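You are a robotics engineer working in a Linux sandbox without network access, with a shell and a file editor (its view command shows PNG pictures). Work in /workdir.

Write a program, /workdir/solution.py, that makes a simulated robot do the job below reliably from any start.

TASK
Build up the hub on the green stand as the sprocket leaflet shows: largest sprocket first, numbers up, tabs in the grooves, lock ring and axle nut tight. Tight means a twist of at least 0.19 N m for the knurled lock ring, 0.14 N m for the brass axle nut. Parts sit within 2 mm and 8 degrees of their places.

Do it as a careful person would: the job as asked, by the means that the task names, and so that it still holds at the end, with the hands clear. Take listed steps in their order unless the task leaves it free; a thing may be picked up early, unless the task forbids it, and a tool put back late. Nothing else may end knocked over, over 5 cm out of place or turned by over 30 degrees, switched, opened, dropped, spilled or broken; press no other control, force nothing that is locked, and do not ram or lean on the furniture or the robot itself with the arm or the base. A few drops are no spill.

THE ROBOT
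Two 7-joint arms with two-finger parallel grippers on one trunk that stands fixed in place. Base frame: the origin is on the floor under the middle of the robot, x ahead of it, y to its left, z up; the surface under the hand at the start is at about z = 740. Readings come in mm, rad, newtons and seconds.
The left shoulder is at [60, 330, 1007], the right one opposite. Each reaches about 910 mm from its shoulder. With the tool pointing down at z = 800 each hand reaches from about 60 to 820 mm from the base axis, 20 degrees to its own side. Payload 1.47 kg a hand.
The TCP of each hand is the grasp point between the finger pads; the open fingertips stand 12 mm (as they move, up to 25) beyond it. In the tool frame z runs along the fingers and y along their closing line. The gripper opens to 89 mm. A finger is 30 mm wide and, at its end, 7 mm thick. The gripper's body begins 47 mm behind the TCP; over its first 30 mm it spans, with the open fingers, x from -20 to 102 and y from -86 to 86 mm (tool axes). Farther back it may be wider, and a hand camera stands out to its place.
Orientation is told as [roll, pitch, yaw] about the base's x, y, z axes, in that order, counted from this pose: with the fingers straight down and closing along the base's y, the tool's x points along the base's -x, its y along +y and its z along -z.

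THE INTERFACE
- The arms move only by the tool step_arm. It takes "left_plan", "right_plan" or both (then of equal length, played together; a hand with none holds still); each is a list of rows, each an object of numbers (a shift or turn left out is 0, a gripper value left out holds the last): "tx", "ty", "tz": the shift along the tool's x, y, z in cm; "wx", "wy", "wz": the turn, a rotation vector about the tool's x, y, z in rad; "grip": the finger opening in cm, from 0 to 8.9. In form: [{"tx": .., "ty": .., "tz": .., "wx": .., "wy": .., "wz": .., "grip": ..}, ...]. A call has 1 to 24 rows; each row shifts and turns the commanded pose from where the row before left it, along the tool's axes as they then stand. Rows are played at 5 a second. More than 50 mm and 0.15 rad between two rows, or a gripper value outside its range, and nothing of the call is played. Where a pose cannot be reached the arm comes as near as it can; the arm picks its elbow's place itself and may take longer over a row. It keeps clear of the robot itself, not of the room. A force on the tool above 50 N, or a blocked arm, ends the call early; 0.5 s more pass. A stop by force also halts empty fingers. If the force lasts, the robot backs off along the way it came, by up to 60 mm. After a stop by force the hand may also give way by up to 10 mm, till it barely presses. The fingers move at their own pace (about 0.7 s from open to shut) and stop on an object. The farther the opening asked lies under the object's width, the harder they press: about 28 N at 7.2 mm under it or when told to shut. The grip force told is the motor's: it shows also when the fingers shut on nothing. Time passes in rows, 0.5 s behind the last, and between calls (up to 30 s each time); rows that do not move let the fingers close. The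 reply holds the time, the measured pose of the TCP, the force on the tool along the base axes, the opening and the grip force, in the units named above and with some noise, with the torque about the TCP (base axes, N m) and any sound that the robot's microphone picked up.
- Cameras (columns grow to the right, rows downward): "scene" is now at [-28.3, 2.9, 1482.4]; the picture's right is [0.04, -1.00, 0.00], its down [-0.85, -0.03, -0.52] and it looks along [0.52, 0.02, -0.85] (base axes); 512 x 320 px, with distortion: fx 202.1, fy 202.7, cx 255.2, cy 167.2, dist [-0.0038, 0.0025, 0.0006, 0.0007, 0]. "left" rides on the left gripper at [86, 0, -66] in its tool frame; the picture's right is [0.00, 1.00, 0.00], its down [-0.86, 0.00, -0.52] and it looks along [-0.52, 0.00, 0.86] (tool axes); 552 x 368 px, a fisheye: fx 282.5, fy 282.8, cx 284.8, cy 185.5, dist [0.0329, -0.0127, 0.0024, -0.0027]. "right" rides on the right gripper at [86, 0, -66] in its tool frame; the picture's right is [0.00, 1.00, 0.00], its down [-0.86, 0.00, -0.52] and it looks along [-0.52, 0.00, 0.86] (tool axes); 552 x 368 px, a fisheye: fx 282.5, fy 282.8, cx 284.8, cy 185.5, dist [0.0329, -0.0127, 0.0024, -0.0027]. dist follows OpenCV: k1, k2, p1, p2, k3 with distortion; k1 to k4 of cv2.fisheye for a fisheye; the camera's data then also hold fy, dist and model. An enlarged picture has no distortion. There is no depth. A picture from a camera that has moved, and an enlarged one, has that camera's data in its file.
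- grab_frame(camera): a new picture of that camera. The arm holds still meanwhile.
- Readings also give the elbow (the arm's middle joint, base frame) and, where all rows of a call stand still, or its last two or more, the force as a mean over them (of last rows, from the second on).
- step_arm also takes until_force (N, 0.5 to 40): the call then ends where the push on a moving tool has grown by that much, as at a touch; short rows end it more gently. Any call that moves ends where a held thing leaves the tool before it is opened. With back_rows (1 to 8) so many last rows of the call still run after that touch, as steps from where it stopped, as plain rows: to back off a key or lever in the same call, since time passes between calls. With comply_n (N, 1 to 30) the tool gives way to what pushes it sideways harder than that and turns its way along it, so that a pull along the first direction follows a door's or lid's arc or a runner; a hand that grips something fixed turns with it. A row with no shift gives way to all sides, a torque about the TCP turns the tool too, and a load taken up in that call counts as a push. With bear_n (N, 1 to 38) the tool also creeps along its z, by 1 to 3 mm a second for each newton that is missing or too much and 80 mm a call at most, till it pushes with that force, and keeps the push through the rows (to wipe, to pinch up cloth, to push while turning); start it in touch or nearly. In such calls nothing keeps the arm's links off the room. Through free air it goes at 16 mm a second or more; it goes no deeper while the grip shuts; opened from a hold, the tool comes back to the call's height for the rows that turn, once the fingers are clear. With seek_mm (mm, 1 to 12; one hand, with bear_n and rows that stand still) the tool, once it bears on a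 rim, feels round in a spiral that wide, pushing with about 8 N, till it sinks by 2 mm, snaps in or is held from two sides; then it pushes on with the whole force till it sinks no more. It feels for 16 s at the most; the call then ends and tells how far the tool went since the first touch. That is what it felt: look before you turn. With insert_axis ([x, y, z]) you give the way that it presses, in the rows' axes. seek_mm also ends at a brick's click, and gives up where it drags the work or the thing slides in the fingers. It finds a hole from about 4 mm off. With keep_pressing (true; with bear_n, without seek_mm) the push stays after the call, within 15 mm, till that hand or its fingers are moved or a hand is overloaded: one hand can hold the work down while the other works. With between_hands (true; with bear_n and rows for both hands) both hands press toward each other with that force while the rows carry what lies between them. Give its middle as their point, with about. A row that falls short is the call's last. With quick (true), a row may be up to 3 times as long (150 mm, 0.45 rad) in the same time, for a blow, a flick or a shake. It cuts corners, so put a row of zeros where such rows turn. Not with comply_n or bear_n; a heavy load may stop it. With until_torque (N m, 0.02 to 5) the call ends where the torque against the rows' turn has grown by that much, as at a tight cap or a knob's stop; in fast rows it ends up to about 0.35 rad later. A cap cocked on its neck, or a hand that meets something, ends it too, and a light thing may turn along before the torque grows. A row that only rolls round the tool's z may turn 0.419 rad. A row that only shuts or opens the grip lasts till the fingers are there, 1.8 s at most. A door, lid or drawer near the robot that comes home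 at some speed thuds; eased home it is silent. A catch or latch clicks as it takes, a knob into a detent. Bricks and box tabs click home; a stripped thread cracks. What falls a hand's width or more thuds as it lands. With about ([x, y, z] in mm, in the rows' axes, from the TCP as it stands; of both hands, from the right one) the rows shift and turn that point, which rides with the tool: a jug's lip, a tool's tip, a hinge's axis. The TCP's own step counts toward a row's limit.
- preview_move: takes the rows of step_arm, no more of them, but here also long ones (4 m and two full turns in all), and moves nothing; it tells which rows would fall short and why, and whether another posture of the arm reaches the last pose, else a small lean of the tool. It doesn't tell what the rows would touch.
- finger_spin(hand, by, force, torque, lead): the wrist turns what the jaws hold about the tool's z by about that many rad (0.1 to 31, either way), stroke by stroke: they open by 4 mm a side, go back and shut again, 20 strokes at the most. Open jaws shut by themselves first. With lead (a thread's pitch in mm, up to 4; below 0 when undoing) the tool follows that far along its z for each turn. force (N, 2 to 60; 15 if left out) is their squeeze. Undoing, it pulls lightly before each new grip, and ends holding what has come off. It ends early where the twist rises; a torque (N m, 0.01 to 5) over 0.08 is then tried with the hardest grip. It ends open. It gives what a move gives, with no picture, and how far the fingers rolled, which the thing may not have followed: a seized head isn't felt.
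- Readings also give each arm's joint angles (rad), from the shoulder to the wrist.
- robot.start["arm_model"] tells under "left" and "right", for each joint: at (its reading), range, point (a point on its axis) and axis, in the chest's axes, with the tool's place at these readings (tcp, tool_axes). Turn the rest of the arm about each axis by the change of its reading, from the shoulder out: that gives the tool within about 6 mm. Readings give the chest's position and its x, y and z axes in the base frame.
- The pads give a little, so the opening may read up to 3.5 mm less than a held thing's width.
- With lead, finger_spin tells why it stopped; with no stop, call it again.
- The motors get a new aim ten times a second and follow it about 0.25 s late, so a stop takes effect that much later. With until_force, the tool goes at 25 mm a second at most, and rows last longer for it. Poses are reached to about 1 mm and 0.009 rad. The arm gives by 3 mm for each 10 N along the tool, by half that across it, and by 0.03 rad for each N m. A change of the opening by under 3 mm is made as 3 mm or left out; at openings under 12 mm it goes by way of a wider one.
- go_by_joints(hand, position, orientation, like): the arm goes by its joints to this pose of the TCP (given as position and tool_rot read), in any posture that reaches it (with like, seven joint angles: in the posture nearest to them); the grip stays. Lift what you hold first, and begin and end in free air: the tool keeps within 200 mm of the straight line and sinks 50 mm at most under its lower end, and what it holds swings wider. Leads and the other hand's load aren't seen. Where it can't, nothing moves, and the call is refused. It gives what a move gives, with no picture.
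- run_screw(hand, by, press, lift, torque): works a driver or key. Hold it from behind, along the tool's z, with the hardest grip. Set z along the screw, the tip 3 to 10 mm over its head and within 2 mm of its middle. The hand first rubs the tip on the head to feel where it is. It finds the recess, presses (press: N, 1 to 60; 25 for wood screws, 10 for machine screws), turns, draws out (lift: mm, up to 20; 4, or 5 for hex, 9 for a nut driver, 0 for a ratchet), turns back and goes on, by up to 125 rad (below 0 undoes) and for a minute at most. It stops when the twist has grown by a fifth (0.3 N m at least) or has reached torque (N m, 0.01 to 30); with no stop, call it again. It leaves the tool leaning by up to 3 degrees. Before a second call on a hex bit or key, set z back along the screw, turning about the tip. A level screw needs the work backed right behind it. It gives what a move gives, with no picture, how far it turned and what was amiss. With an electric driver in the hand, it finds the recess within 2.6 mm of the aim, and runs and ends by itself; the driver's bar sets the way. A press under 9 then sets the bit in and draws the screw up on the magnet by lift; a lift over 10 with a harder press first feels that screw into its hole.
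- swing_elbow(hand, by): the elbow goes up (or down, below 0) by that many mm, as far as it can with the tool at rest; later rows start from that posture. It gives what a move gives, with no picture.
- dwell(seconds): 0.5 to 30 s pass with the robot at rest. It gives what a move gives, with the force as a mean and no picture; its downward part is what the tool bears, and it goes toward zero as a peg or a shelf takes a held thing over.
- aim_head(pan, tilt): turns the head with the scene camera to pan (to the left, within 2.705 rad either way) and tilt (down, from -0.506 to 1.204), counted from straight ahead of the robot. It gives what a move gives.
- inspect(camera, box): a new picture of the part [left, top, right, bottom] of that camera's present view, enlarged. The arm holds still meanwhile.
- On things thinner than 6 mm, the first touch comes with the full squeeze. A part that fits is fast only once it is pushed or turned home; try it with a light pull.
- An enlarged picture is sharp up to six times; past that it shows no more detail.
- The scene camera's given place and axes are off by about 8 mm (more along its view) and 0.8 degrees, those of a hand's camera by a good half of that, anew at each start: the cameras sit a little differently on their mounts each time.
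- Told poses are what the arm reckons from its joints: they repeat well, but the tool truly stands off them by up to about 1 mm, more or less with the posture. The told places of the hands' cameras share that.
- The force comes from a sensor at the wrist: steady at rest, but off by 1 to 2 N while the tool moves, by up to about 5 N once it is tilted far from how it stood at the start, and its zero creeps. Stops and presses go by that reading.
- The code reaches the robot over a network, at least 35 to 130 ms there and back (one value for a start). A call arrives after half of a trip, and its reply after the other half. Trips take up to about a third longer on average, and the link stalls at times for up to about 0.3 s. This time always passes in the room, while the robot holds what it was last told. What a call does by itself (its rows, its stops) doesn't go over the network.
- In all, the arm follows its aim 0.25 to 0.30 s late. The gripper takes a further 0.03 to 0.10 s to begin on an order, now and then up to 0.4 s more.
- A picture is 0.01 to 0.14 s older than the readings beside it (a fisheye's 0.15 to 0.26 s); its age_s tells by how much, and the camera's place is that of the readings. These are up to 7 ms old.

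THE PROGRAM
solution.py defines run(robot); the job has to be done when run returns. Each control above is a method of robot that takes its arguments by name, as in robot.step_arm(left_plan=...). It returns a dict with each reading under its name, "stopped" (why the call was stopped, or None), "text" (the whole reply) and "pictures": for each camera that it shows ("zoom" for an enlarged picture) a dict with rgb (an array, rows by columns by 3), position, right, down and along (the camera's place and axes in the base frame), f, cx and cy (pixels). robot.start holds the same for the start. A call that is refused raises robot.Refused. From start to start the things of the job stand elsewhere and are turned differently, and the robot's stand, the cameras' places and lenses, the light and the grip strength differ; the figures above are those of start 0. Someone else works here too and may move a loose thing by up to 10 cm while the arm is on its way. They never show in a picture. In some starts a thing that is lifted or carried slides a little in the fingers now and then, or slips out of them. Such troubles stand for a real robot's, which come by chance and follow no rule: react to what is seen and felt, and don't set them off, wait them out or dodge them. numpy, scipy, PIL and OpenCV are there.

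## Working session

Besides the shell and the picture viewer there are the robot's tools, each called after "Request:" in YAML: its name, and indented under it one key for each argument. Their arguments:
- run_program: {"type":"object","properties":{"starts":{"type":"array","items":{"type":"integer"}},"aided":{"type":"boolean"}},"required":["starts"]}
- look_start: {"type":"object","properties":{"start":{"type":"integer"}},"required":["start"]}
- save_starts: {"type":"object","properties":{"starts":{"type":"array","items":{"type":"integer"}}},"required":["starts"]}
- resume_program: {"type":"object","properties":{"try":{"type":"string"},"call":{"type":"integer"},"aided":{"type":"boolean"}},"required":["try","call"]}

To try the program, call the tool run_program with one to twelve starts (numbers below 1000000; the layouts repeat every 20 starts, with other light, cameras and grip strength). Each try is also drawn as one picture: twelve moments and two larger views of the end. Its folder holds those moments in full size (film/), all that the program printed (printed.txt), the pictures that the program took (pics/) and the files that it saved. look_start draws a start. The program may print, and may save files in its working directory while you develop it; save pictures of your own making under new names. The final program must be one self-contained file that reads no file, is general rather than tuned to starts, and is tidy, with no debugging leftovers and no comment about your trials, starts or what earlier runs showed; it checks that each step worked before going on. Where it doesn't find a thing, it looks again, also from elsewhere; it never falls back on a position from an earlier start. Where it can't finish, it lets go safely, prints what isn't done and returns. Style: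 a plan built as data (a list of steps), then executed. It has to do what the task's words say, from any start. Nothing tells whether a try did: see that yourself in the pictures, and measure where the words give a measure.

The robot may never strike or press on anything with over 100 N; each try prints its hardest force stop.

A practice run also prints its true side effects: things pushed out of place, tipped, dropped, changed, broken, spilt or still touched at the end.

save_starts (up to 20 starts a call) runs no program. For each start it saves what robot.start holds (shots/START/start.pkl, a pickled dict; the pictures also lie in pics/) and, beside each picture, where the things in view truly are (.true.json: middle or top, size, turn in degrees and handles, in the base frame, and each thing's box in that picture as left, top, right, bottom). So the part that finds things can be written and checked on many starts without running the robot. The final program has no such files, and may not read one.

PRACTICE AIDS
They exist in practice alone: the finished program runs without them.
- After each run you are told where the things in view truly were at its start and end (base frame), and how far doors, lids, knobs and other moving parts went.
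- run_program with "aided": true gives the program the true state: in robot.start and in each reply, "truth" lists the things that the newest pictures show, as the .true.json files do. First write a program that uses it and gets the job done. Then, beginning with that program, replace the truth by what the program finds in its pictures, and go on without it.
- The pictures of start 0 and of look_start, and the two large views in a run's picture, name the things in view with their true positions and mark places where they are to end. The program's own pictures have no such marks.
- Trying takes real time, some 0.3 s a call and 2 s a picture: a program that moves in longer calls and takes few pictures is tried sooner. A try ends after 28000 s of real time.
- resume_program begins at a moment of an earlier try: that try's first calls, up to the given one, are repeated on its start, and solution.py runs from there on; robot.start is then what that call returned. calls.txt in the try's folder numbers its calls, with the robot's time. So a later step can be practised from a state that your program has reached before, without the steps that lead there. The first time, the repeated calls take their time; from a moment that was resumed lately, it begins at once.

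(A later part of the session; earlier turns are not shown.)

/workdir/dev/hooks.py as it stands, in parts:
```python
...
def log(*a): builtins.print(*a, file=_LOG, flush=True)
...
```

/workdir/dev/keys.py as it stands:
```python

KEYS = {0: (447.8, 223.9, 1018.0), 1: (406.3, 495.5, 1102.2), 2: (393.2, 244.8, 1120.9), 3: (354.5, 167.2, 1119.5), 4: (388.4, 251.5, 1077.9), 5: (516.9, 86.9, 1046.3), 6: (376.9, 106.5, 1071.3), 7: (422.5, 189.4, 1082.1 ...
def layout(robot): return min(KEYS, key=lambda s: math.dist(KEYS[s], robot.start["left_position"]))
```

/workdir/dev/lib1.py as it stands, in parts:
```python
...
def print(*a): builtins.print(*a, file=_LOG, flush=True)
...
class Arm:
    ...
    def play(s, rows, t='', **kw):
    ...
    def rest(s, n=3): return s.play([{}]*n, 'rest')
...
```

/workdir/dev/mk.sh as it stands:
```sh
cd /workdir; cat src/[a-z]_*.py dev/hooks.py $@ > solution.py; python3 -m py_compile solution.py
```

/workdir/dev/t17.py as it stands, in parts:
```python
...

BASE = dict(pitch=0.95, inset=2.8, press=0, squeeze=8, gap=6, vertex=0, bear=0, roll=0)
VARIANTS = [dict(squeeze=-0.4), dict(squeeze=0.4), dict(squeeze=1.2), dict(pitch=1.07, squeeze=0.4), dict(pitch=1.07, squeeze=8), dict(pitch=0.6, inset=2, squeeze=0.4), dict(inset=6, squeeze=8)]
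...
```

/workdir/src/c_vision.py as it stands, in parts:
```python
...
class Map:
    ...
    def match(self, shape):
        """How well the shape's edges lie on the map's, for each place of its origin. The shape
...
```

View /tmp/a.png

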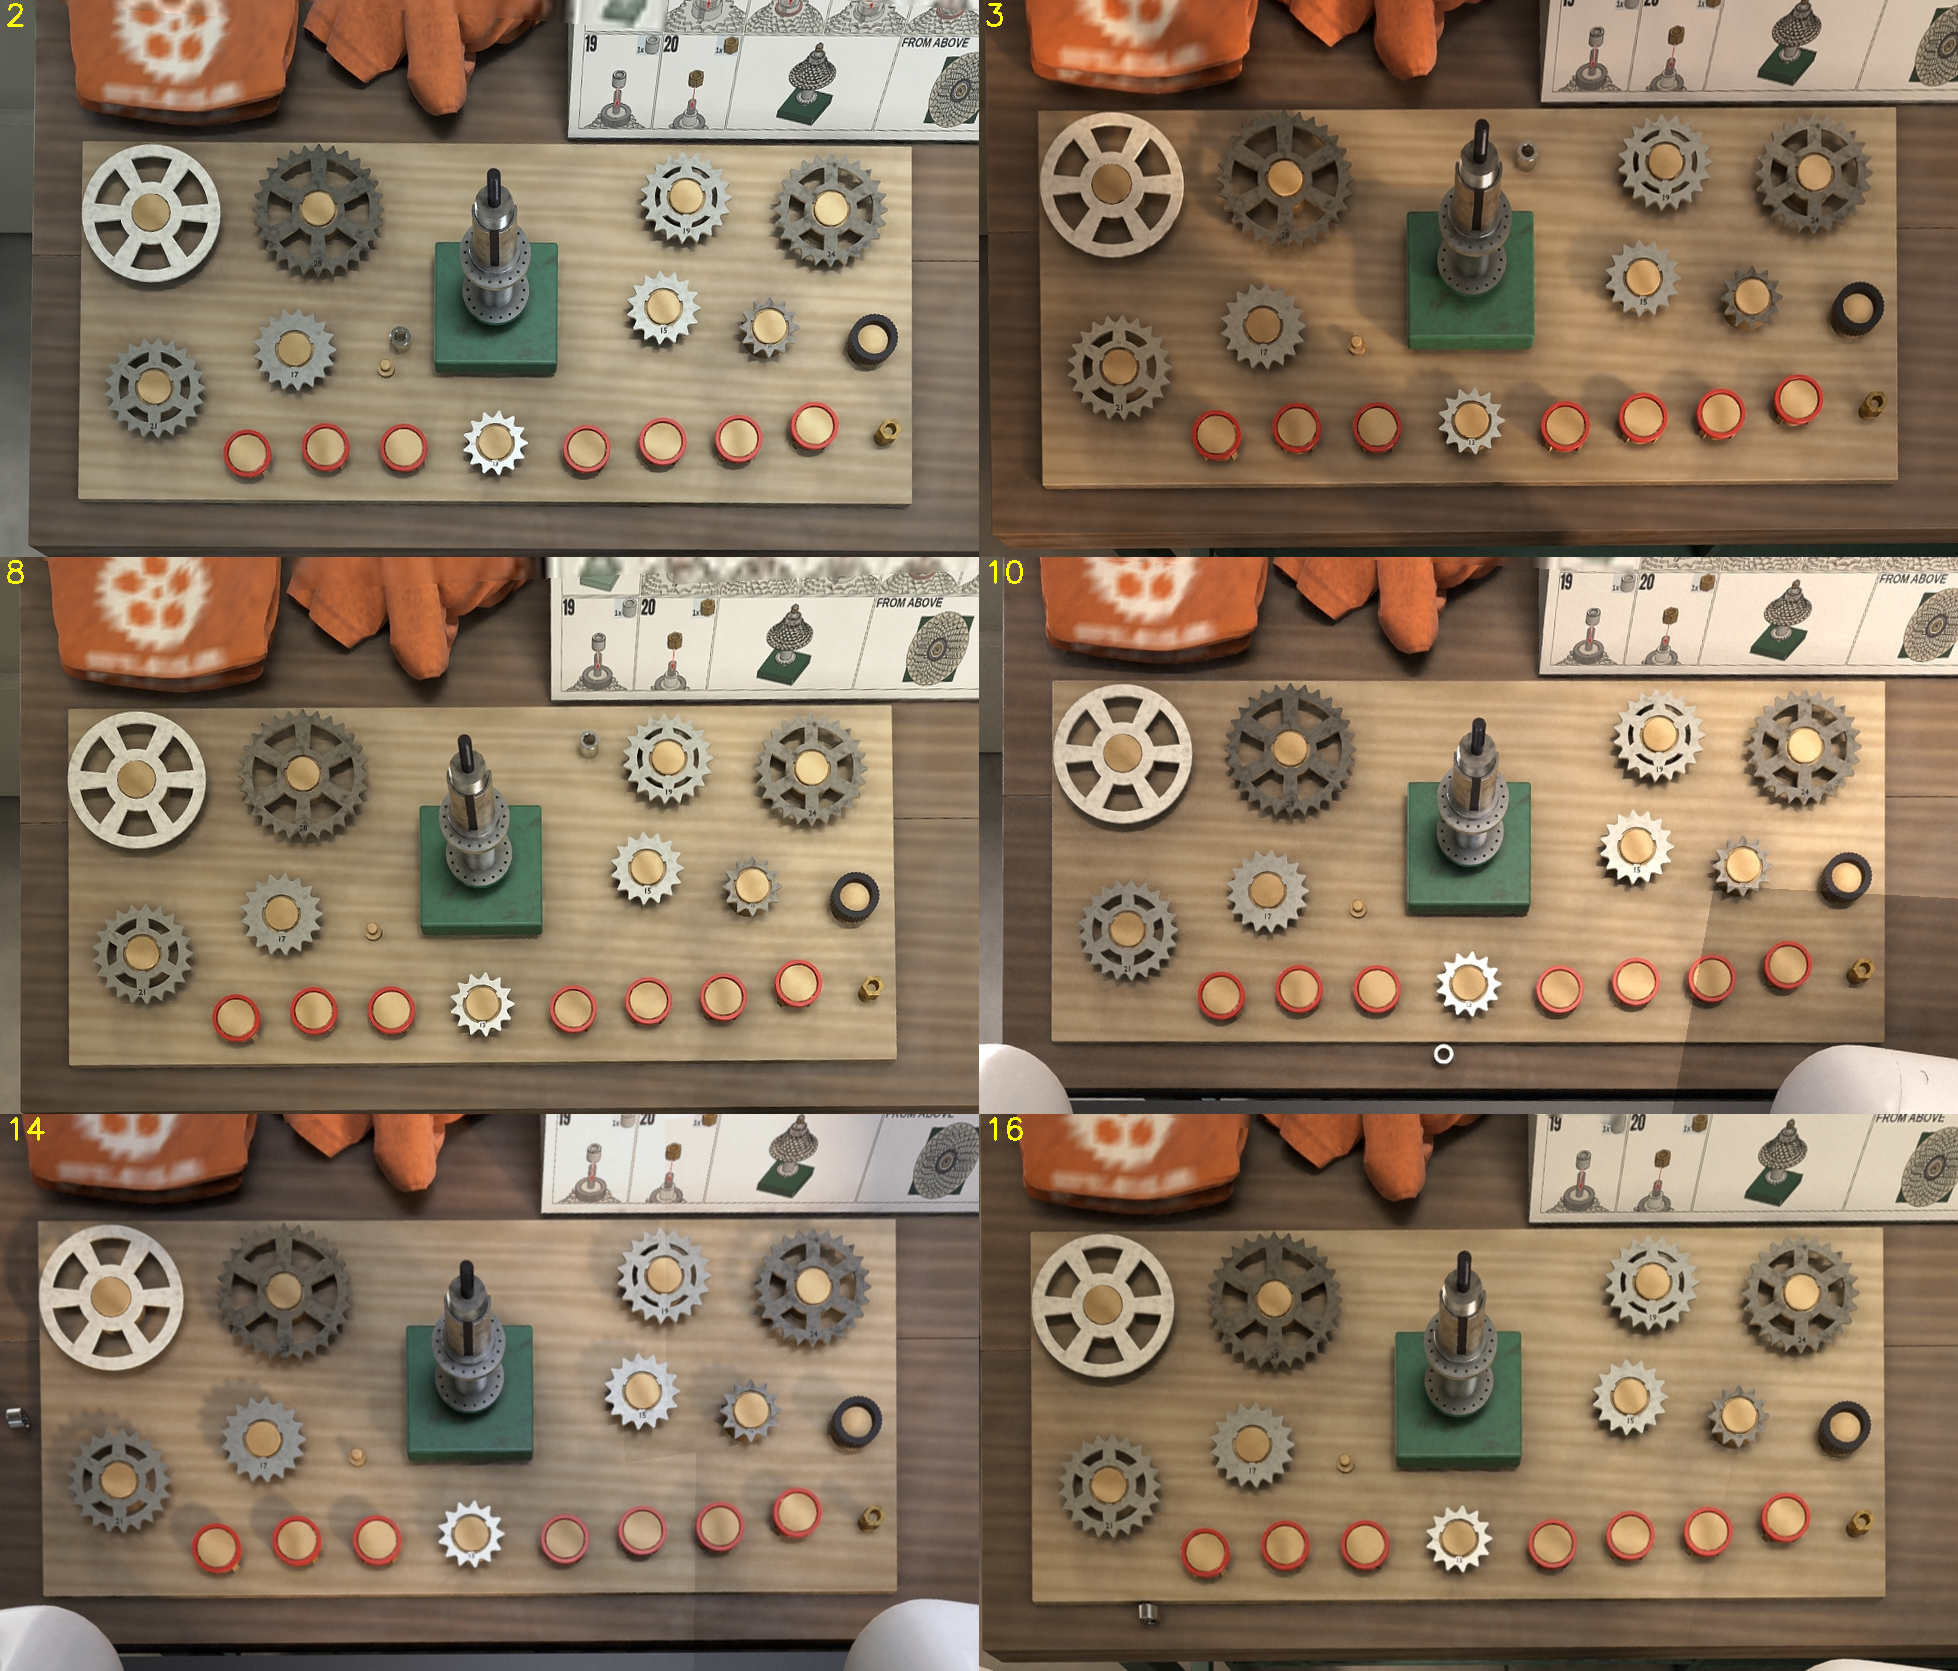

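```bash
cd /workdir; sed -n 18,50p dev/t13.py; grep -h "EXP" runs/046_start2/log.txt runs/046_start403/log.txt runs/047_start2/log.txt runs/047_start403/log.txt | grep -v "'pitch': 0.07\|vertex\|0.24\|0.3, 'sq" | sed 's/   \* EXP //' | sort | cut -c1-150
```

```text
def trial(job, arm, kind, pose, v, heading):
    n = 12 if kind.corners >= 19 else 18; w = kind.grasps[0].width / (math.cos(math.pi / n) if v['vertex'] else 1)
    grasps = [corner_grasp(yaw, v['pitch'], w, 4, v['inset']) for yaw in spins(n, math.pi / 2 + math.pi / n * (1 - v['vertex']))]
    grasp = min(grasps, key=lambda g: abs(arm.heading(pose * g.tool) - heading))
    tool = pose * grasp.tool * Pose(R=turn(x=v['roll']))
    arm.move(tool + 7 * UP, opening=w + v['gap'])
    arm.feel(tool + -2 * UP, 2.5, step=1.5); top = arm.aim
    if v['press']: rows, arm.aim = arm.rows_through([top + -v['press'] * UP], 2); arm.play(rows + [{}, {}])
    if v['bear']: arm.play([{}] * 6, bear_n=v['bear'])
    z0 = arm.pose.p[2]
    out = [arm.pose([-15, 0, fingertip(arm.opening)])[2] - pose.p[2], arm.reading("wrist_force")[2], 100 * arm.pose.R[2, 1], 10 * arm.pose.R[:, 0] @ arm.reading("torque")]
    if v['bear']: arm.play([{"grip": round((w - v['squeeze']) / 10, 2)}, {}, {}], bear_n=v['bear'])
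    else: arm.grip(w - v['squeeze'])
    dw = arm.opening - w
    out += [dw, float(arm.reading("finger_force")), arm.pose.p[2] - z0, arm.reading("wrist_force")[2], 10 * arm.pose.R[:, 0] @ arm.reading("torque")]
    arm.aim = Pose(arm.pose.p, top.R); held = 0
    if dw > -3.5 and arm.reading("finger_force") > 2:
        rows, arm.aim = arm.rows_through([top + 8 * UP], 4); up = top + 24 * UP
        more, arm.aim = arm.rows_through([up], 8); st = arm.play(rows + more + [{}] * 2)
        if arm.reading("finger_force") > 2 and not st:
            held = 1
            sway = [up * Pose([0, 20 * s, 0], turn(0.1 * s, 0.15 * s, 0.3 * s)) for s in (1, -1, 1, -1)] + [up]
            rows, arm.aim = arm.rows_through(sway, 20); st = arm.play(rows + [{}] * 2)
            if arm.reading("finger_force") > 2 and not st: held = 2
        out += [arm.opening - w, float(arm.reading("finger_force"))]
        arm.aim = Pose(arm.pose.p, top.R)
        if held == 2: arm.feel(top + 1.5 * UP, 3, step=4)
    arm.aim = arm.pose; rows, arm.aim = arm.rows_through([arm.aim + 6 * UP], 6); arm.play([{"grip": round((w + 6) / 10, 2)}] + rows + [{}] * 2); arm.aim, arm.rests = arm.pose, 1
    note('EXP', kind.name[:2], {k: x for k, x in v.items() if x != BASE[k]}, 'held', held, np.array(out))

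def run(robot):
    K = {k.corners: k for k in SPROCKETS}; L = layout(robot); t0 = _time.time()
12 {'bear': 10} held 0 [-2.39  7.8   0.49  0.44 -1.66  2.2   8.6   1.6  -7.66]
12 {'bear': 10} held 2 [-2.22  9.8   0.4   1.82  0.44  1.7   9.7   2.45  0.44]
12 {'inset': -2.5} held 0 [-1.87  0.3  -0.   -0.21 -7.96  3.8   5.8   0.18]
12 {'inset': -2.5} held 0 [-1.96 -0.1   0.2  -0.33 -7.66  4.    4.8  -0.22]
12 {'pitch': 0, 'inset': 15, 'press': 4} held 0 [-2.05  5.2   0.4  -0.18 -8.66  4.2  11.3   0.49]
12 {'pitch': 0, 'inset': 15, 'squeeze': 1} held 0 [-1.53  0.6  -0.4  -0.78 -0.66  0.1   2.2   3.6  -1.68]
12 {'pitch': 0, 'inset': 15, 'squeeze': 1} held 0 [-1.55  0.3  -0.2  -0.32 -0.66  0.5   2.2   3.6  -0.23]
12 {'pitch': 0, 'inset': 15, 'squeeze': 1} held 0 [-1.69 -0.1  -0.2  -0.26 -0.26  0.6   2.3   3.2   0.65]
12 {'pitch': 0, 'inset': 15} held 0 [-1.64  0.4   0.2   0.14 -7.96  4.    4.9   0.57]
12 {'pitch': 0, 'inset': 15} held 0 [-1.78 -0.1  -0.3  -0.57 -7.66  3.6   5.3  -0.93]
12 {'pitch': 0.7, 'inset': -1} held 0 [-1.79 -0.1  -0.15 -0.55 -8.36  1.5   2.9  -0.28]
12 {'pitch': 0.7, 'inset': -1} held 0 [-1.98 -0.2   0.   -0.78 -8.36  3.7   0.1  -0.94]
12 {'press': -0.6, 'gap': 3.5} held 0 [-1.85 -0.4   0.2  -0.49 -8.66  3.6   0.9  -0.41]
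12 {'press': -0.6, 'gap': 3.5} held 1 [-1.9  -0.5   0.   -0.33  0.44  0.7   0.1  -0.62 -8.36]
12 {'press': 3, 'squeeze': 1} held 0 [-1.62  4.8   0.    0.21 -4.46  2.5   3.3   3.2  -0.26]
12 {'press': 3, 'squeeze': 1} held 1 [-1.51  5.   -0.2   0.08  0.44 24.    1.3   5.9   1.18 -0.66  0.  ]
12 {'press': 3, 'squeeze': 1} held 2 [-1.72  4.2   0.    0.74  0.44 24.3   1.2   6.1   1.41  0.44 24.2 ]
12 {'squeeze': 0.3} held 0 [-1.56  0.2   0.    0.02  0.44  1.6   0.7   2.    0.13]
12 {'squeeze': 0.3} held 1 [-1.68  0.3  -0.2  -0.31  0.44  2.5   1.2   2.2  -1.46 -0.66  0.  ]
12 {'squeeze': 1} held 0 [-1.45  0.5  -0.4  -0.59 -0.66  0.1   2.8   1.3   0.03]
12 {'squeeze': 1} held 2 [-1.76  0.7  -0.39 -0.17  0.44 24.4   1.2   2.4   0.12  0.44 24.5 ]
12 {'squeeze': 2} held 0 [-1.72 -0.1  -0.49 -0.65 -1.66  3.    1.2   0.18]
12 {'squeeze': 2} held 2 [-1.99  0.5   0.    0.14  0.44  1.2   1.9  -0.1   0.44]
12 {} held 0 [-1.83 -0.2  -0.2  -0.23  0.44  1.3   2.1  -0.63 -7.96]
12 {} held 1 [-1.69  0.    0.2   0.05  0.44  1.1   2.1   0.34 -7.96]
15 {'bear': 10} held 0 [-2.36  7.1   0.   -0.36 -0.99  2.4  11.6   1.12 -7.69]
15 {'bear': 10} held 1 [-2.18  6.1  -0.2  -0.64 -1.49  2.3   6.7  -0.31 -9.39]
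15 {'inset': -2.5} held 0 [ -0.92  -0.2   -0.    -0.17 -11.09   4.6    4.9   -0.4 ]
15 {'inset': -2.5} held 0 [-0.38  0.1   0.4  -0.1  -8.19  3.2   3.3  -0.28]
15 {'inset': -2.5} held 0 [-2.    0.2  -0.2  -0.18 -7.69  4.6   6.2   0.22]
15 {'pitch': 0, 'inset': 15, 'press': 4} held 0 [-2.01  6.5  -0.4   0.1  -9.89  5.5  13.7  -1.4 ]
15 {'pitch': 0, 'inset': 15, 'squeeze': 1} held 0 [-1.67  0.3   0.   -0.29 -0.29  0.9   2.2   4.2  -1.6 ]
15 {'pitch': 0, 'inset': 15, 'squeeze': 1} held 0 [-1.84  0.5   0.2   0.19 -0.49  1.2   2.6   4.5  -0.01]
15 {'pitch': 0, 'inset': 15, 'squeeze': 1} held 0 [-1.86  0.    0.   -0.2  -0.29  0.9   2.4   3.2  -1.9 ]
15 {'pitch': 0, 'inset': 15} held 0 [-1.76  0.2  -0.2  -0.54 -7.49  4.6   6.7  -0.23]
15 {'pitch': 0, 'inset': 15} held 0 [-1.91 -0.1  -0.3   0.33 -7.69  4.7   6.8  -1.29]
15 {'pitch': 0.7, 'inset': -1} held 0 [-1.93  0.3  -0.15 -0.34 -7.69  4.3   1.6   0.11]
15 {'press': -0.6, 'gap': 3.5} held 1 [-1.99 -0.1   0.2   0.56  0.21  1.    0.    0.31 -8.19]
15 {'press': -0.6, 'gap': 3.5} held 2 [-2.   -0.3  -0.   -0.02  0.21  0.8  -0.3   0.09  0.21]
15 {'press': 3, 'squeeze': 1} held 0 [-1.82  4.9   0.2  -0.44  0.21 27.2   1.9   8.4  -3.32 -6.99  0.2 ]
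15 {'press': 3, 'squeeze': 1} held 0 [-1.98  4.7   0.2  -0.95 -0.49  1.8   1.9   0.7  -0.73]
15 {'press': 3, 'squeeze': 1} held 0 [-2.03  4.6   0.2   0.19 -0.99  1.5   2.2   1.2  -0.93]
15 {'press': 3, 'squeeze': 1} held 2 [-1.89  5.1   0.2  -0.66  0.21 26.7   2.    4.8  -0.39  0.21 27.1 ]
15 {'squeeze': 0.3} held 0 [-1.72 -0.5   0.49  0.02  0.21  2.2   1.5   2.4  -0.05  0.21  1.6 ]
15 {'squeeze': 0.3} held 0 [-1.8   0.2   0.   -0.18  0.71  1.4   1.3   2.4  -0.19]
15 {'squeeze': 0.3} held 2 [-1.72  0.5  -0.    0.18  0.71  2.6   1.4   2.8  -0.56  0.21  2.3 ]
15 {'squeeze': 1} held 0 [-1.89  0.1  -0.2   0.1  -0.99  6.2   2.    0.9  -0.12 -0.99  0.1 ]
15 {'squeeze': 1} held 0 [-1.98  0.5   0.    0.36  0.71  6.3   1.7   2.8  -0.28 -1.49  0.1 ]
15 {'squeeze': 1} held 2 [-1.83  0.    0.   -0.14  0.21  3.4   1.2   2.3  -0.69  0.21  3.5 ]
15 {'squeeze': 1} held 2 [-1.85 -0.2   0.3   0.06  0.21 27.    1.7   2.2  -0.21  0.21 26.8 ]
15 {'squeeze': 2} held 1 [-1.99  0.5  -0.   -0.03  0.21  1.7   7.   -3.03 -2.69]
15 {'squeeze': 2} held 2 [-1.87 -0.1  -0.2   0.07  0.21  1.3   4.1   1.52  0.21]
15 {'squeeze': 2} held 2 [-2.07 -0.2   0.   -0.11  0.21  2.    3.7  -0.96  0.21]
```

```bash
cd /workdir; sed -n 1,17p dev/t13.py; sed -n 50,80p dev/t13.py; python3 - <<'E'
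import re
s=open('/workdir/dev/t13.py').read()
s=re.sub(r'VARIANTS = .*',"VARIANTS = [dict(bear=20), dict(bear=30), dict(bear=30, squeeze=2), dict(bear=30, pitch=0.35, inset=1), dict(bear=30, pitch=0.65, inset=2), dict(bear=30, gap=3.5), dict(bear=30, pitch=0.08)]",s)
s=re.sub(r'LIMIT = .*',"LIMIT = 10 * 60",s)
s=s.replace("arm.play([{}] * 6, bear_n=v['bear'])","arm.play([{}] * 10, bear_n=v['bear'])")
open('/workdir/dev/t19.py','w').write(s)
E
sh dev/mk.sh dev/keys.py dev/t19.py
```

```text
def subplan(kinds):
    full, plan = build_plan(), []
    for kind in kinds:
        step = [s for s in full if s.kind is kind][0]; full.remove(step)
        plan.append(step)
    return plan + full

def lay(job, x, y):
    hold = job.hold; lying = hold.arm.aim * hold.part
    goal = level(job.bench([x, y, BOARD + hold.kind.height]), lying.yaw)
    tools = [goal * turn_ * hold.part.inv for turn_ in yawed([0, .5, -.5, 1, -1, 2, -2, 3])]
    job.put_down([t for t in tools if hold.arm.reaches(t) and job.room(job.swept(t, hold.grasp), [0, 0], 0) > 2])

BASE = dict(pitch=0.16, inset=0, press=0, squeeze=2, gap=6, vertex=0, bear=0, roll=0)
VARIANTS = [dict(), dict(pitch=0.11), dict(pitch=0.21), dict(inset=3.5), dict(inset=-3), dict(vertex=1)]
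LIMIT = 18 * 60
    K = {k.corners: k for k in SPROCKETS}; L = layout(robot); t0 = _time.time()
    kind = K[{3: 12, 2: 15, 7: 13, 0: 17, 5: 19}.get(L, 12)]
    job = Job(robot, subplan([kind])); job.prepare()
    rng = np.random.default_rng(L)
    job.take(job.find(kind)); lay(job, 112, -45)
    s = job.find(kind); pose = s.pose; z = pose.p[2]; note('LAID', pose.p - job.hub.p, pose.tilt)
    arm, grasp, _ = job.choose_grasp(kind, pose, 0); first = arm.heading(pose * grasp.tool)
    while True:
        for k in rng.permutation(len(VARIANTS)):
            if _time.time() - t0 > LIMIT: return
            try:
                grasp = min(kind.low_grasps, key=lambda g: abs(arm.heading(pose * g.tool) - first))
                arm.move(arm.aim.at_height(job.way_in(pose * grasp.tool, grasp, CLOSE).p[2]), job.way_in(pose * grasp.tool, grasp, CLOSE))
                view = arm.look(pose.p, kind.radius + 20)
                new, sup = fit_part(view, kind, level(pose.p, pose.yaw).at_height(z), 16)
                if sup < 0.5 or abs(new.p[2] - z) > 3:
                    note('LOST', sup, new.p); job.remember(kind, pose); pose = job.find(kind).pose
                    if pose.tilt > 0.06 or math.dist(pose.p, s.pose.p) > 25:
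                        job.remember(kind, pose); job.take(job.find(kind)); job.hold.part = job.hold.part; lay(job, 112, -45); pose = job.find(kind).pose
                    pose = level(pose.p, pose.yaw); job.travel(arm, pose * grasp.tool + 60 * UP)
                    continue
                pose = level(along_sight(view, new, z - new.p[2]).p, new.yaw)
                trial(job, arm, kind, pose, {**BASE, **VARIANTS[k]}, first + rng.uniform(-0.3, 0.3))
            except Trouble as e:
                note('TROUBLE', e); job.back_off()
```

```bash
cd /workdir; python3 - <<'E'
import re
s=open('/workdir/dev/t19.py').read()
s=s.replace("press=0, squeeze=2, gap=6","press=0, squeeze=8, gap=6")
s=re.sub(r'VARIANTS = .*',"VARIANTS = [dict(bear=18), dict(bear=30), dict(bear=30, squeeze=2), dict(bear=30, pitch=0.35, inset=1), dict(bear=30, pitch=0.65, inset=2), dict(press=9), dict(bear=30, pitch=0.08)]",s)
s=s.replace("""if v['bear']: arm.play([{"grip": round((w - v['squeeze']) / 10, 2)}, {}, {}], bear_n=v['bear'])""","""if v['bear']: arm.play([{}] * 8 + [{"grip": round((w - v['squeeze']) / 10, 2)}] + [{}] * 5, bear_n=v['bear'])""")
open('/workdir/dev/t19.py','w').write(s)
E
sh dev/mk.sh dev/keys.py dev/t19.py
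```

```text
(no output)
```

Request:
run_program:
  starts: [0,2]
  aided: true

```text
start 0: the program ran to its end; ended at 248 s after 141 calls; force stops 0; side effects: none; picture: runs/055_start0/film.png
truly, at the start (base frame, mm): spoke guard middle [518.0, 270.0, 762.0], turned -90.0 degrees; twenty-eight-tooth sprocket middle [522.0, 120.0, 762.0], turned -90.0 degrees; spacer ring middle [302.0, 181.0, 760.0], turned -90.0 degrees; twenty-four-tooth sprocket middle [525.0, -340.0, 762.0], turned -90.0 degrees; spacer ring middle [308.0, 111.0, 760.0], turned -90.0 degrees; twenty-one-tooth sprocket middle [360.0, 265.0, 762.0], turned -90.0 degrees; spacer ring middle [308.0, 41.0, 760.0], turned -90.0 degrees; nineteen-tooth sprocket middle [535.0, -210.0, 762.0], turned -90.0 degrees; spacer ring middle [308.0, -123.0, 760.0], turned -90.0 degrees; seventeen-tooth sprocket middle [395.0, 139.0, 762.0], turned -90.0 degrees; spacer ring middle [315.0, -191.0, 760.0], turned -90.0 degrees; fifteen-tooth sprocket middle [435.0, -191.0, 762.0], turned -90.0 degrees; spacer ring middle [318.0, -259.0, 760.0], turned -90.0 degrees; thirteen-tooth sprocket middle [312.0, -41.0, 762.0], turned -90.0 degrees; spacer ring middle [330.0, -327.0, 760.0], turned -90.0 degrees; twelve-tooth sprocket middle [418.0, -286.0, 762.0], turned -90.0 degrees
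truly, at the end (base frame, mm): spoke guard middle [519.0, 271.0, 762.0], turned -90.0 degrees; twenty-eight-tooth sprocket middle [523.0, 121.0, 762.0], turned -90.0 degrees; spacer ring middle [303.0, 182.0, 760.0], turned -90.0 degrees; twenty-four-tooth sprocket middle [526.0, -339.0, 762.0], turned -90.0 degrees; spacer ring middle [309.0, 112.0, 760.0], turned -90.0 degrees; twenty-one-tooth sprocket middle [361.0, 266.0, 762.0], turned -90.0 degrees; spacer ring middle [309.0, 42.0, 760.0], turned -90.0 degrees; nineteen-tooth sprocket middle [536.0, -209.0, 762.0], turned -90.0 degrees; spacer ring middle [309.0, -122.0, 760.0], turned -90.0 degrees; seventeen-tooth sprocket middle [535.0, -124.0, 750.0], turned -132.0 degrees; spacer ring middle [316.0, -190.0, 760.0], turned -90.0 degrees; fifteen-tooth sprocket middle [436.0, -190.0, 762.0], turned -90.0 degrees; spacer ring middle [319.0, -258.0, 760.0], turned -90.0 degrees; thirteen-tooth sprocket middle [313.0, -40.0, 762.0], turned -90.0 degrees; spacer ring middle [331.0, -326.0, 760.0], turned -90.0 degrees; twelve-tooth sprocket middle [419.0, -285.0, 762.0], turned -90.0 degrees

start 2: the program ran to its end; ended at 246 s after 142 calls; force stops 0; side effects: none; picture: runs/055_start2/film.png
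truly, at the start (base frame, mm): spoke guard middle [518.0, 320.0, 762.0], turned -90.0 degrees; twenty-eight-tooth sprocket middle [522.0, 170.0, 762.0], turned -90.0 degrees; spacer ring middle [302.0, 231.0, 760.0], turned -90.0 degrees; twenty-four-tooth sprocket middle [525.0, -290.0, 762.0], turned -90.0 degrees; spacer ring middle [308.0, 161.0, 760.0], turned -90.0 degrees; twenty-one-tooth sprocket middle [360.0, 315.0, 762.0], turned -90.0 degrees; spacer ring middle [308.0, 91.0, 760.0], turned -90.0 degrees; nineteen-tooth sprocket middle [535.0, -160.0, 762.0], turned -90.0 degrees; spacer ring middle [308.0, -73.0, 760.0], turned -90.0 degrees; seventeen-tooth sprocket middle [395.0, 189.0, 762.0], turned -90.0 degrees; spacer ring middle [315.0, -141.0, 760.0], turned -90.0 degrees; fifteen-tooth sprocket middle [435.0, -141.0, 762.0], turned -90.0 degrees; spacer ring middle [318.0, -209.0, 760.0], turned -90.0 degrees; thirteen-tooth sprocket middle [312.0, 9.0, 762.0], turned -90.0 degrees; spacer ring middle [330.0, -277.0, 760.0], turned -90.0 degrees; twelve-tooth sprocket middle [418.0, -236.0, 762.0], turned -90.0 degrees
truly, at the end (base frame, mm): spoke guard middle [518.0, 321.0, 762.0], turned -90.0 degrees; twenty-eight-tooth sprocket middle [522.0, 171.0, 762.0], turned -90.0 degrees; spacer ring middle [302.0, 232.0, 760.0], turned -90.0 degrees; twenty-four-tooth sprocket middle [526.0, -289.0, 762.0], turned -90.0 degrees; spacer ring middle [308.0, 162.0, 760.0], turned -90.0 degrees; twenty-one-tooth sprocket middle [360.0, 316.0, 762.0], turned -90.0 degrees; spacer ring middle [308.0, 92.0, 760.0], turned -90.0 degrees; nineteen-tooth sprocket middle [535.0, -159.0, 762.0], turned -90.0 degrees; spacer ring middle [308.0,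 -72.0, 760.0], turned -90.0 degrees; seventeen-tooth sprocket middle [395.0, 190.0, 762.0], turned -90.0 degrees; spacer ring middle [315.0, -140.0, 760.0], turned -90.0 degrees; fifteen-tooth sprocket middle [551.0, -30.0, 750.0], turned -101.0 degrees; spacer ring middle [318.0, -208.0, 760.0], turned -90.0 degrees; thirteen-tooth sprocket middle [312.0, 10.0, 762.0], turned -90.0 degrees; spacer ring middle [331.0, -276.0, 760.0], turned -90.0 degrees; twelve-tooth sprocket middle [419.0, -235.0, 762.0], turned -90.0 degrees
```

```bash
cd /workdir; grep -h "EXP" runs/055_start*/log.txt | sed 's/   \* EXP //' | sort | cut -c1-150; grep -h "TROUBLE\|LOST\|LAID" runs/055_start*/log.txt
```

```text
15 {'bear': 18} held 0 [-2.02 20.6   0.2   4.64 -0.49 15.5   1.5  15.1   4.13 -8.19  0.  ]
15 {'bear': 18} held 1 [-2.56 14.9   0.49  1.52 -0.99 16.5   3.2  20.6   4.64 -7.69  0.1 ]
15 {'bear': 30} held 0 [-2.   28.9  -0.2   5.03  6.21  0.1   0.5  -0.5   0.09]
15 {'pitch': 0.08, 'bear': 30} held 0 [ -2.67  32.2    0.2    6.99 -12.49  12.8    7.1   31.6    4.83]
15 {'pitch': 0.08, 'bear': 30} held 0 [-2.06 29.   -0.5   5.53 -4.59 11.7   3.5  26.9   3.86]
15 {'pitch': 0.35, 'inset': 1, 'bear': 30} held 0 [-4.31 20.7   1.13 -0.49 -0.49 17.    8.5  31.4   4.46 -7.69  0.1 ]
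15 {'pitch': 0.65, 'inset': 2, 'bear': 30} held 0 [-2.76 22.1   0.32  4.45 -0.99 16.4   3.4  31.2   5.81 -7.69  0.1 ]
15 {'pitch': 0.65, 'inset': 2, 'bear': 30} held 0 [-3.23 23.6   1.36  0.63 -1.49 16.    3.5  33.5   6.15 -7.69  0.7 ]
15 {'press': 9} held 0 [-1.95 19.6   0.2   8.86 -0.49 16.    1.6  18.5  -1.91 -9.39  0.  ]
17 {'bear': 18} held 0 [-2.97 13.9   0.2   0.97 -1.8  16.    5.7  18.1   1.45 -8.5   0.1 ]
17 {'bear': 30} held 0 [-2.46 30.2  -0.59  5.38 -1.8  16.9   4.5  29.1   3.29 -8.8   0.1 ]
17 {'bear': 30} held 1 [-2.42 29.5  -0.3   4.39 -1.3  20.6   3.4  31.4  -8.34 -9.8   0.5 ]
17 {'pitch': 0.08, 'bear': 30} held 0 [-2.67 15.9   0.    0.18 -6.9  15.    5.8  33.7   5.32]
17 {'pitch': 0.35, 'inset': 1, 'bear': 30} held 0 [-2.93 32.3  -0.    3.38 -1.8  16.2   5.6  25.    2.74 -8.8   0.1 ]
17 {'pitch': 0.35, 'inset': 1, 'bear': 30} held 1 [-2.99 27.7  -0.47  4.42 -1.8  16.3   5.2  30.2   3.58 -8.8   0.  ]
17 {'pitch': 0.65, 'inset': 2, 'bear': 30} held 0 [-2.93 25.2   0.16  3.67  0.3  25.9   3.2  35.8  -6.33 -8.2   0.  ]
17 {'squeeze': 2, 'bear': 30} held 0 [-2.66 30.1   0.2   0.93  1.1  14.7   3.5  27.1   1.41 -2.1   1.5 ]
17 {'squeeze': 2, 'bear': 30} held 0 [-2.8  28.8  -0.4   5.28  1.1  15.3   3.9  28.5   4.65 -1.8   0.2 ]
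   * LAID [ 112.78  -44.32 -122.96] 0.0
   * TROUBLE the right arm did not get there: it fell short
   * LAID [ 111.17  -44.81 -122.83] 0.0
   * TROUBLE the right arm did not get there: it fell short
   * TROUBLE the right arm did not get there: it fell short
```

```bash
cd /workdir; cat > /tmp/land.py <<'E'
import re,glob,numpy as np
for f in sorted(glob.glob('/workdir/runs/0[234]*_start*/log.txt')):
    run=f.split('/')[-2]; T=open(f).read().split('\n')
    h=[l for l in T if 'head error' in l]
    if not h or int(run[:3])>45: continue
    hub=np.array([float(x) for x in re.findall(r'-?\d+\.?\d*',h[0])[:3]]); seen=False; harness=any('DROP' in l for l in T); out=[]
    for i,l in enumerate(T):
        if '=====' in l: seen=False
        m=re.match(r'\s+\* look (.*?) \[(.*?)\] (\S+) (\S+) (\S+)',l)
        if m and ('sprocket' in m[1] or 'guard' in m[1]) and not seen:
            p=np.array([float(x) for x in m[2].split()])-hub; tilt,sup=float(m[4]),float(m[5])
            if sup>0.6 and (abs(p[2]+111.3)>4 or tilt>0.08):
                seen=True; rest=T[i:]; j=[k for k,x in enumerate(rest) if '=====' in x]; rest=rest[:j[0]] if j else rest
                print(run,'H' if harness else 'real',m[1][:5],p[:2].round(),round(p[2]+125.3),'FLAT' if tilt<0.1 and p[2]<-119 else tilt,'closes',sum('* closed' in x for x in rest),'FAIL'*any('GIVING' in x for x in rest))
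E
python3 /tmp/land.py
```

```text
026_start0 real 17-to [-36. 180.] 14 0.11 closes 0 
026_start2 real 12-to [ -15. -248.] 15 0.1 closes 0 
026_start3 real 21-to [-74. 312.] 13 0.28 closes 0 
026_start3 real 17-to [-36. 179.] 14 0.11 closes 0 
031_start3 real 24-to [  84. -297.] 14 0.21 closes 0 
032_start1 real 28-to [ 62. 113.] 11 0.16 closes 0 
032_start10 real spoke [ 83. 324.] 13 0.21 closes 0 
032_start11 real 15-to [  29. -113.] 9 0.19 closes 0 
032_start13 real 17-to [-12.  88.] 13 0.3 closes 0 
032_start16 real 13-to [-94. -41.] 2 FLAT closes 0 
032_start16 real 12-to [ -21. -202.] 8 0.24 closes 0 
032_start6 real 21-to [-76. 196.] 12 0.21 closes 0 
032_start6 real 13-to [-121.    0.] 16 0.09 closes 0 
032_start7 real 19-to [  58. -114.] 2 FLAT closes 0 
032_start9 real 17-to [ 2. 78.] 13 0.33 closes 0 
034_start110 real 17-to [-44. 168.] 13 0.31 closes 0 FAIL
034_start116 real 12-to [  64. -125.] 2 FLAT closes 0 FAIL
035_start3 real 17-to [ -3. 239.] 2 FLAT closes 0 
035_start5 real 24-to [  58. -256.] 10 0.17 closes 0 
036_start0 real 12-to [ -5. 256.] 2 FLAT closes 0 
036_start3 real 17-to [ -2. 239.] 2 FLAT closes 0 
037_start0 real 12-to [ -4. 256.] 3 FLAT closes 0 
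037_start1 real 19-to [  72. -226.] 10 0.2 closes 0 
037_start5 real 15-to [-53. 250.] 12 0.24 closes 0 
037_start7 real 17-to [ 13. 240.] 3 FLAT closes 0 
037_start9 real 21-to [-31. 258.] 8 0.16 closes 0 
038_start1 real 17-to [   1. -325.] 14 0.33 closes 2 
038_start5 real 24-to [   0. -329.] 15 0.27 closes 0 
038_start7 real 28-to [   1. -322.] 16 0.25 closes 0 
038_start9 real spoke [   2. -323.] 16 0.24 closes 0 
039_start2 H 21-to [-48. 292.] 13 0.23 closes 1 
039_start2 H 19-to [ 39. -89.] 12 0.26 closes 2 
039_start2 H 17-to [ 5. 76.] 14 0.35 closes 1 FAIL
039_start2 H 15-to [  11. -143.] 14 0.36 closes 7 FAIL
039_start2 H 13-to [-127.  -12.] 13 0.39 closes 1 
039_start2 H 12-to [-58. -96.] 3 FLAT closes 4 FAIL
039_start4 H 28-to [ 88. 153.] 13 0.2 closes 1 
039_start4 H 24-to [  41. -138.] 13 0.23 closes 1 
039_start4 H 21-to [-61. 306.] 13 0.26 closes 7 FAIL
039_start4 H 19-to [ 100. -160.] 14 0.3 closes 2 
039_start4 H 17-to [-33. 183.] 14 0.24 closes 1 
039_start4 H 15-to [   4. -141.] 14 0.38 closes 6 FAIL
039_start4 H 13-to [-89. -26.] 8 0.24 closes 0 FAIL
039_start4 H 12-to [ -43. -236.] 11 0.36 closes 3 
039_start6 H spoke [ 56. 216.] 15 0.19 closes 1 
039_start6 H 24-to [  80. -307.] 14 0.25 closes 1 
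039_start6 H 17-to [-14. 104.] 7 0.13 closes 1 
039_start6 H 15-to [  42. -115.] 9 0.22 closes 3 
039_start6 H 13-to [ -20. -154.] 12 0.36 closes 2 
039_start6 H 12-to [  40. -261.] 2 FLAT closes 1 
039_start8 H 28-to [ 82. 169.] 14 0.21 closes 1 
039_start8 H 24-to [  88. -304.] 15 0.11 closes 1 
039_start8 H 21-to [-65. 306.] 14 0.27 closes 1 
039_start8 H 19-to [ 106. -121.] 10 0.19 closes 1 
039_start8 H 17-to [-41. 171.] 14 0.32 closes 3 
039_start8 H 15-to [ -72. -199.] 12 0.31 closes 2 
039_start8 H 13-to [-98. -39.] 9 0.21 closes 4 
039_start8 H 12-to [ -14. -231.] 14 0.42 closes 1 
040_start2 H 21-to [ 41. 121.] 12 0.14 closes 1 
040_start2 H 17-to [-37. 179.] 17 0.13 closes 4 FAIL
040_start5 H 24-to [  33. -110.] 11 0.18 closes 1 
040_start5 H 19-to [ 21. -74.] 15 0.34 closes 1 
040_start5 H 15-to [  75. -107.] 2 FLAT closes 5 FAIL
041_start5 real 15-to [  18. -312.] 11 0.26 closes 1 
042_start2 real 12-to [112. -45.] 2 FLAT closes 1 
042_start3 real 15-to [113. -43.] 2 FLAT closes 0 
```

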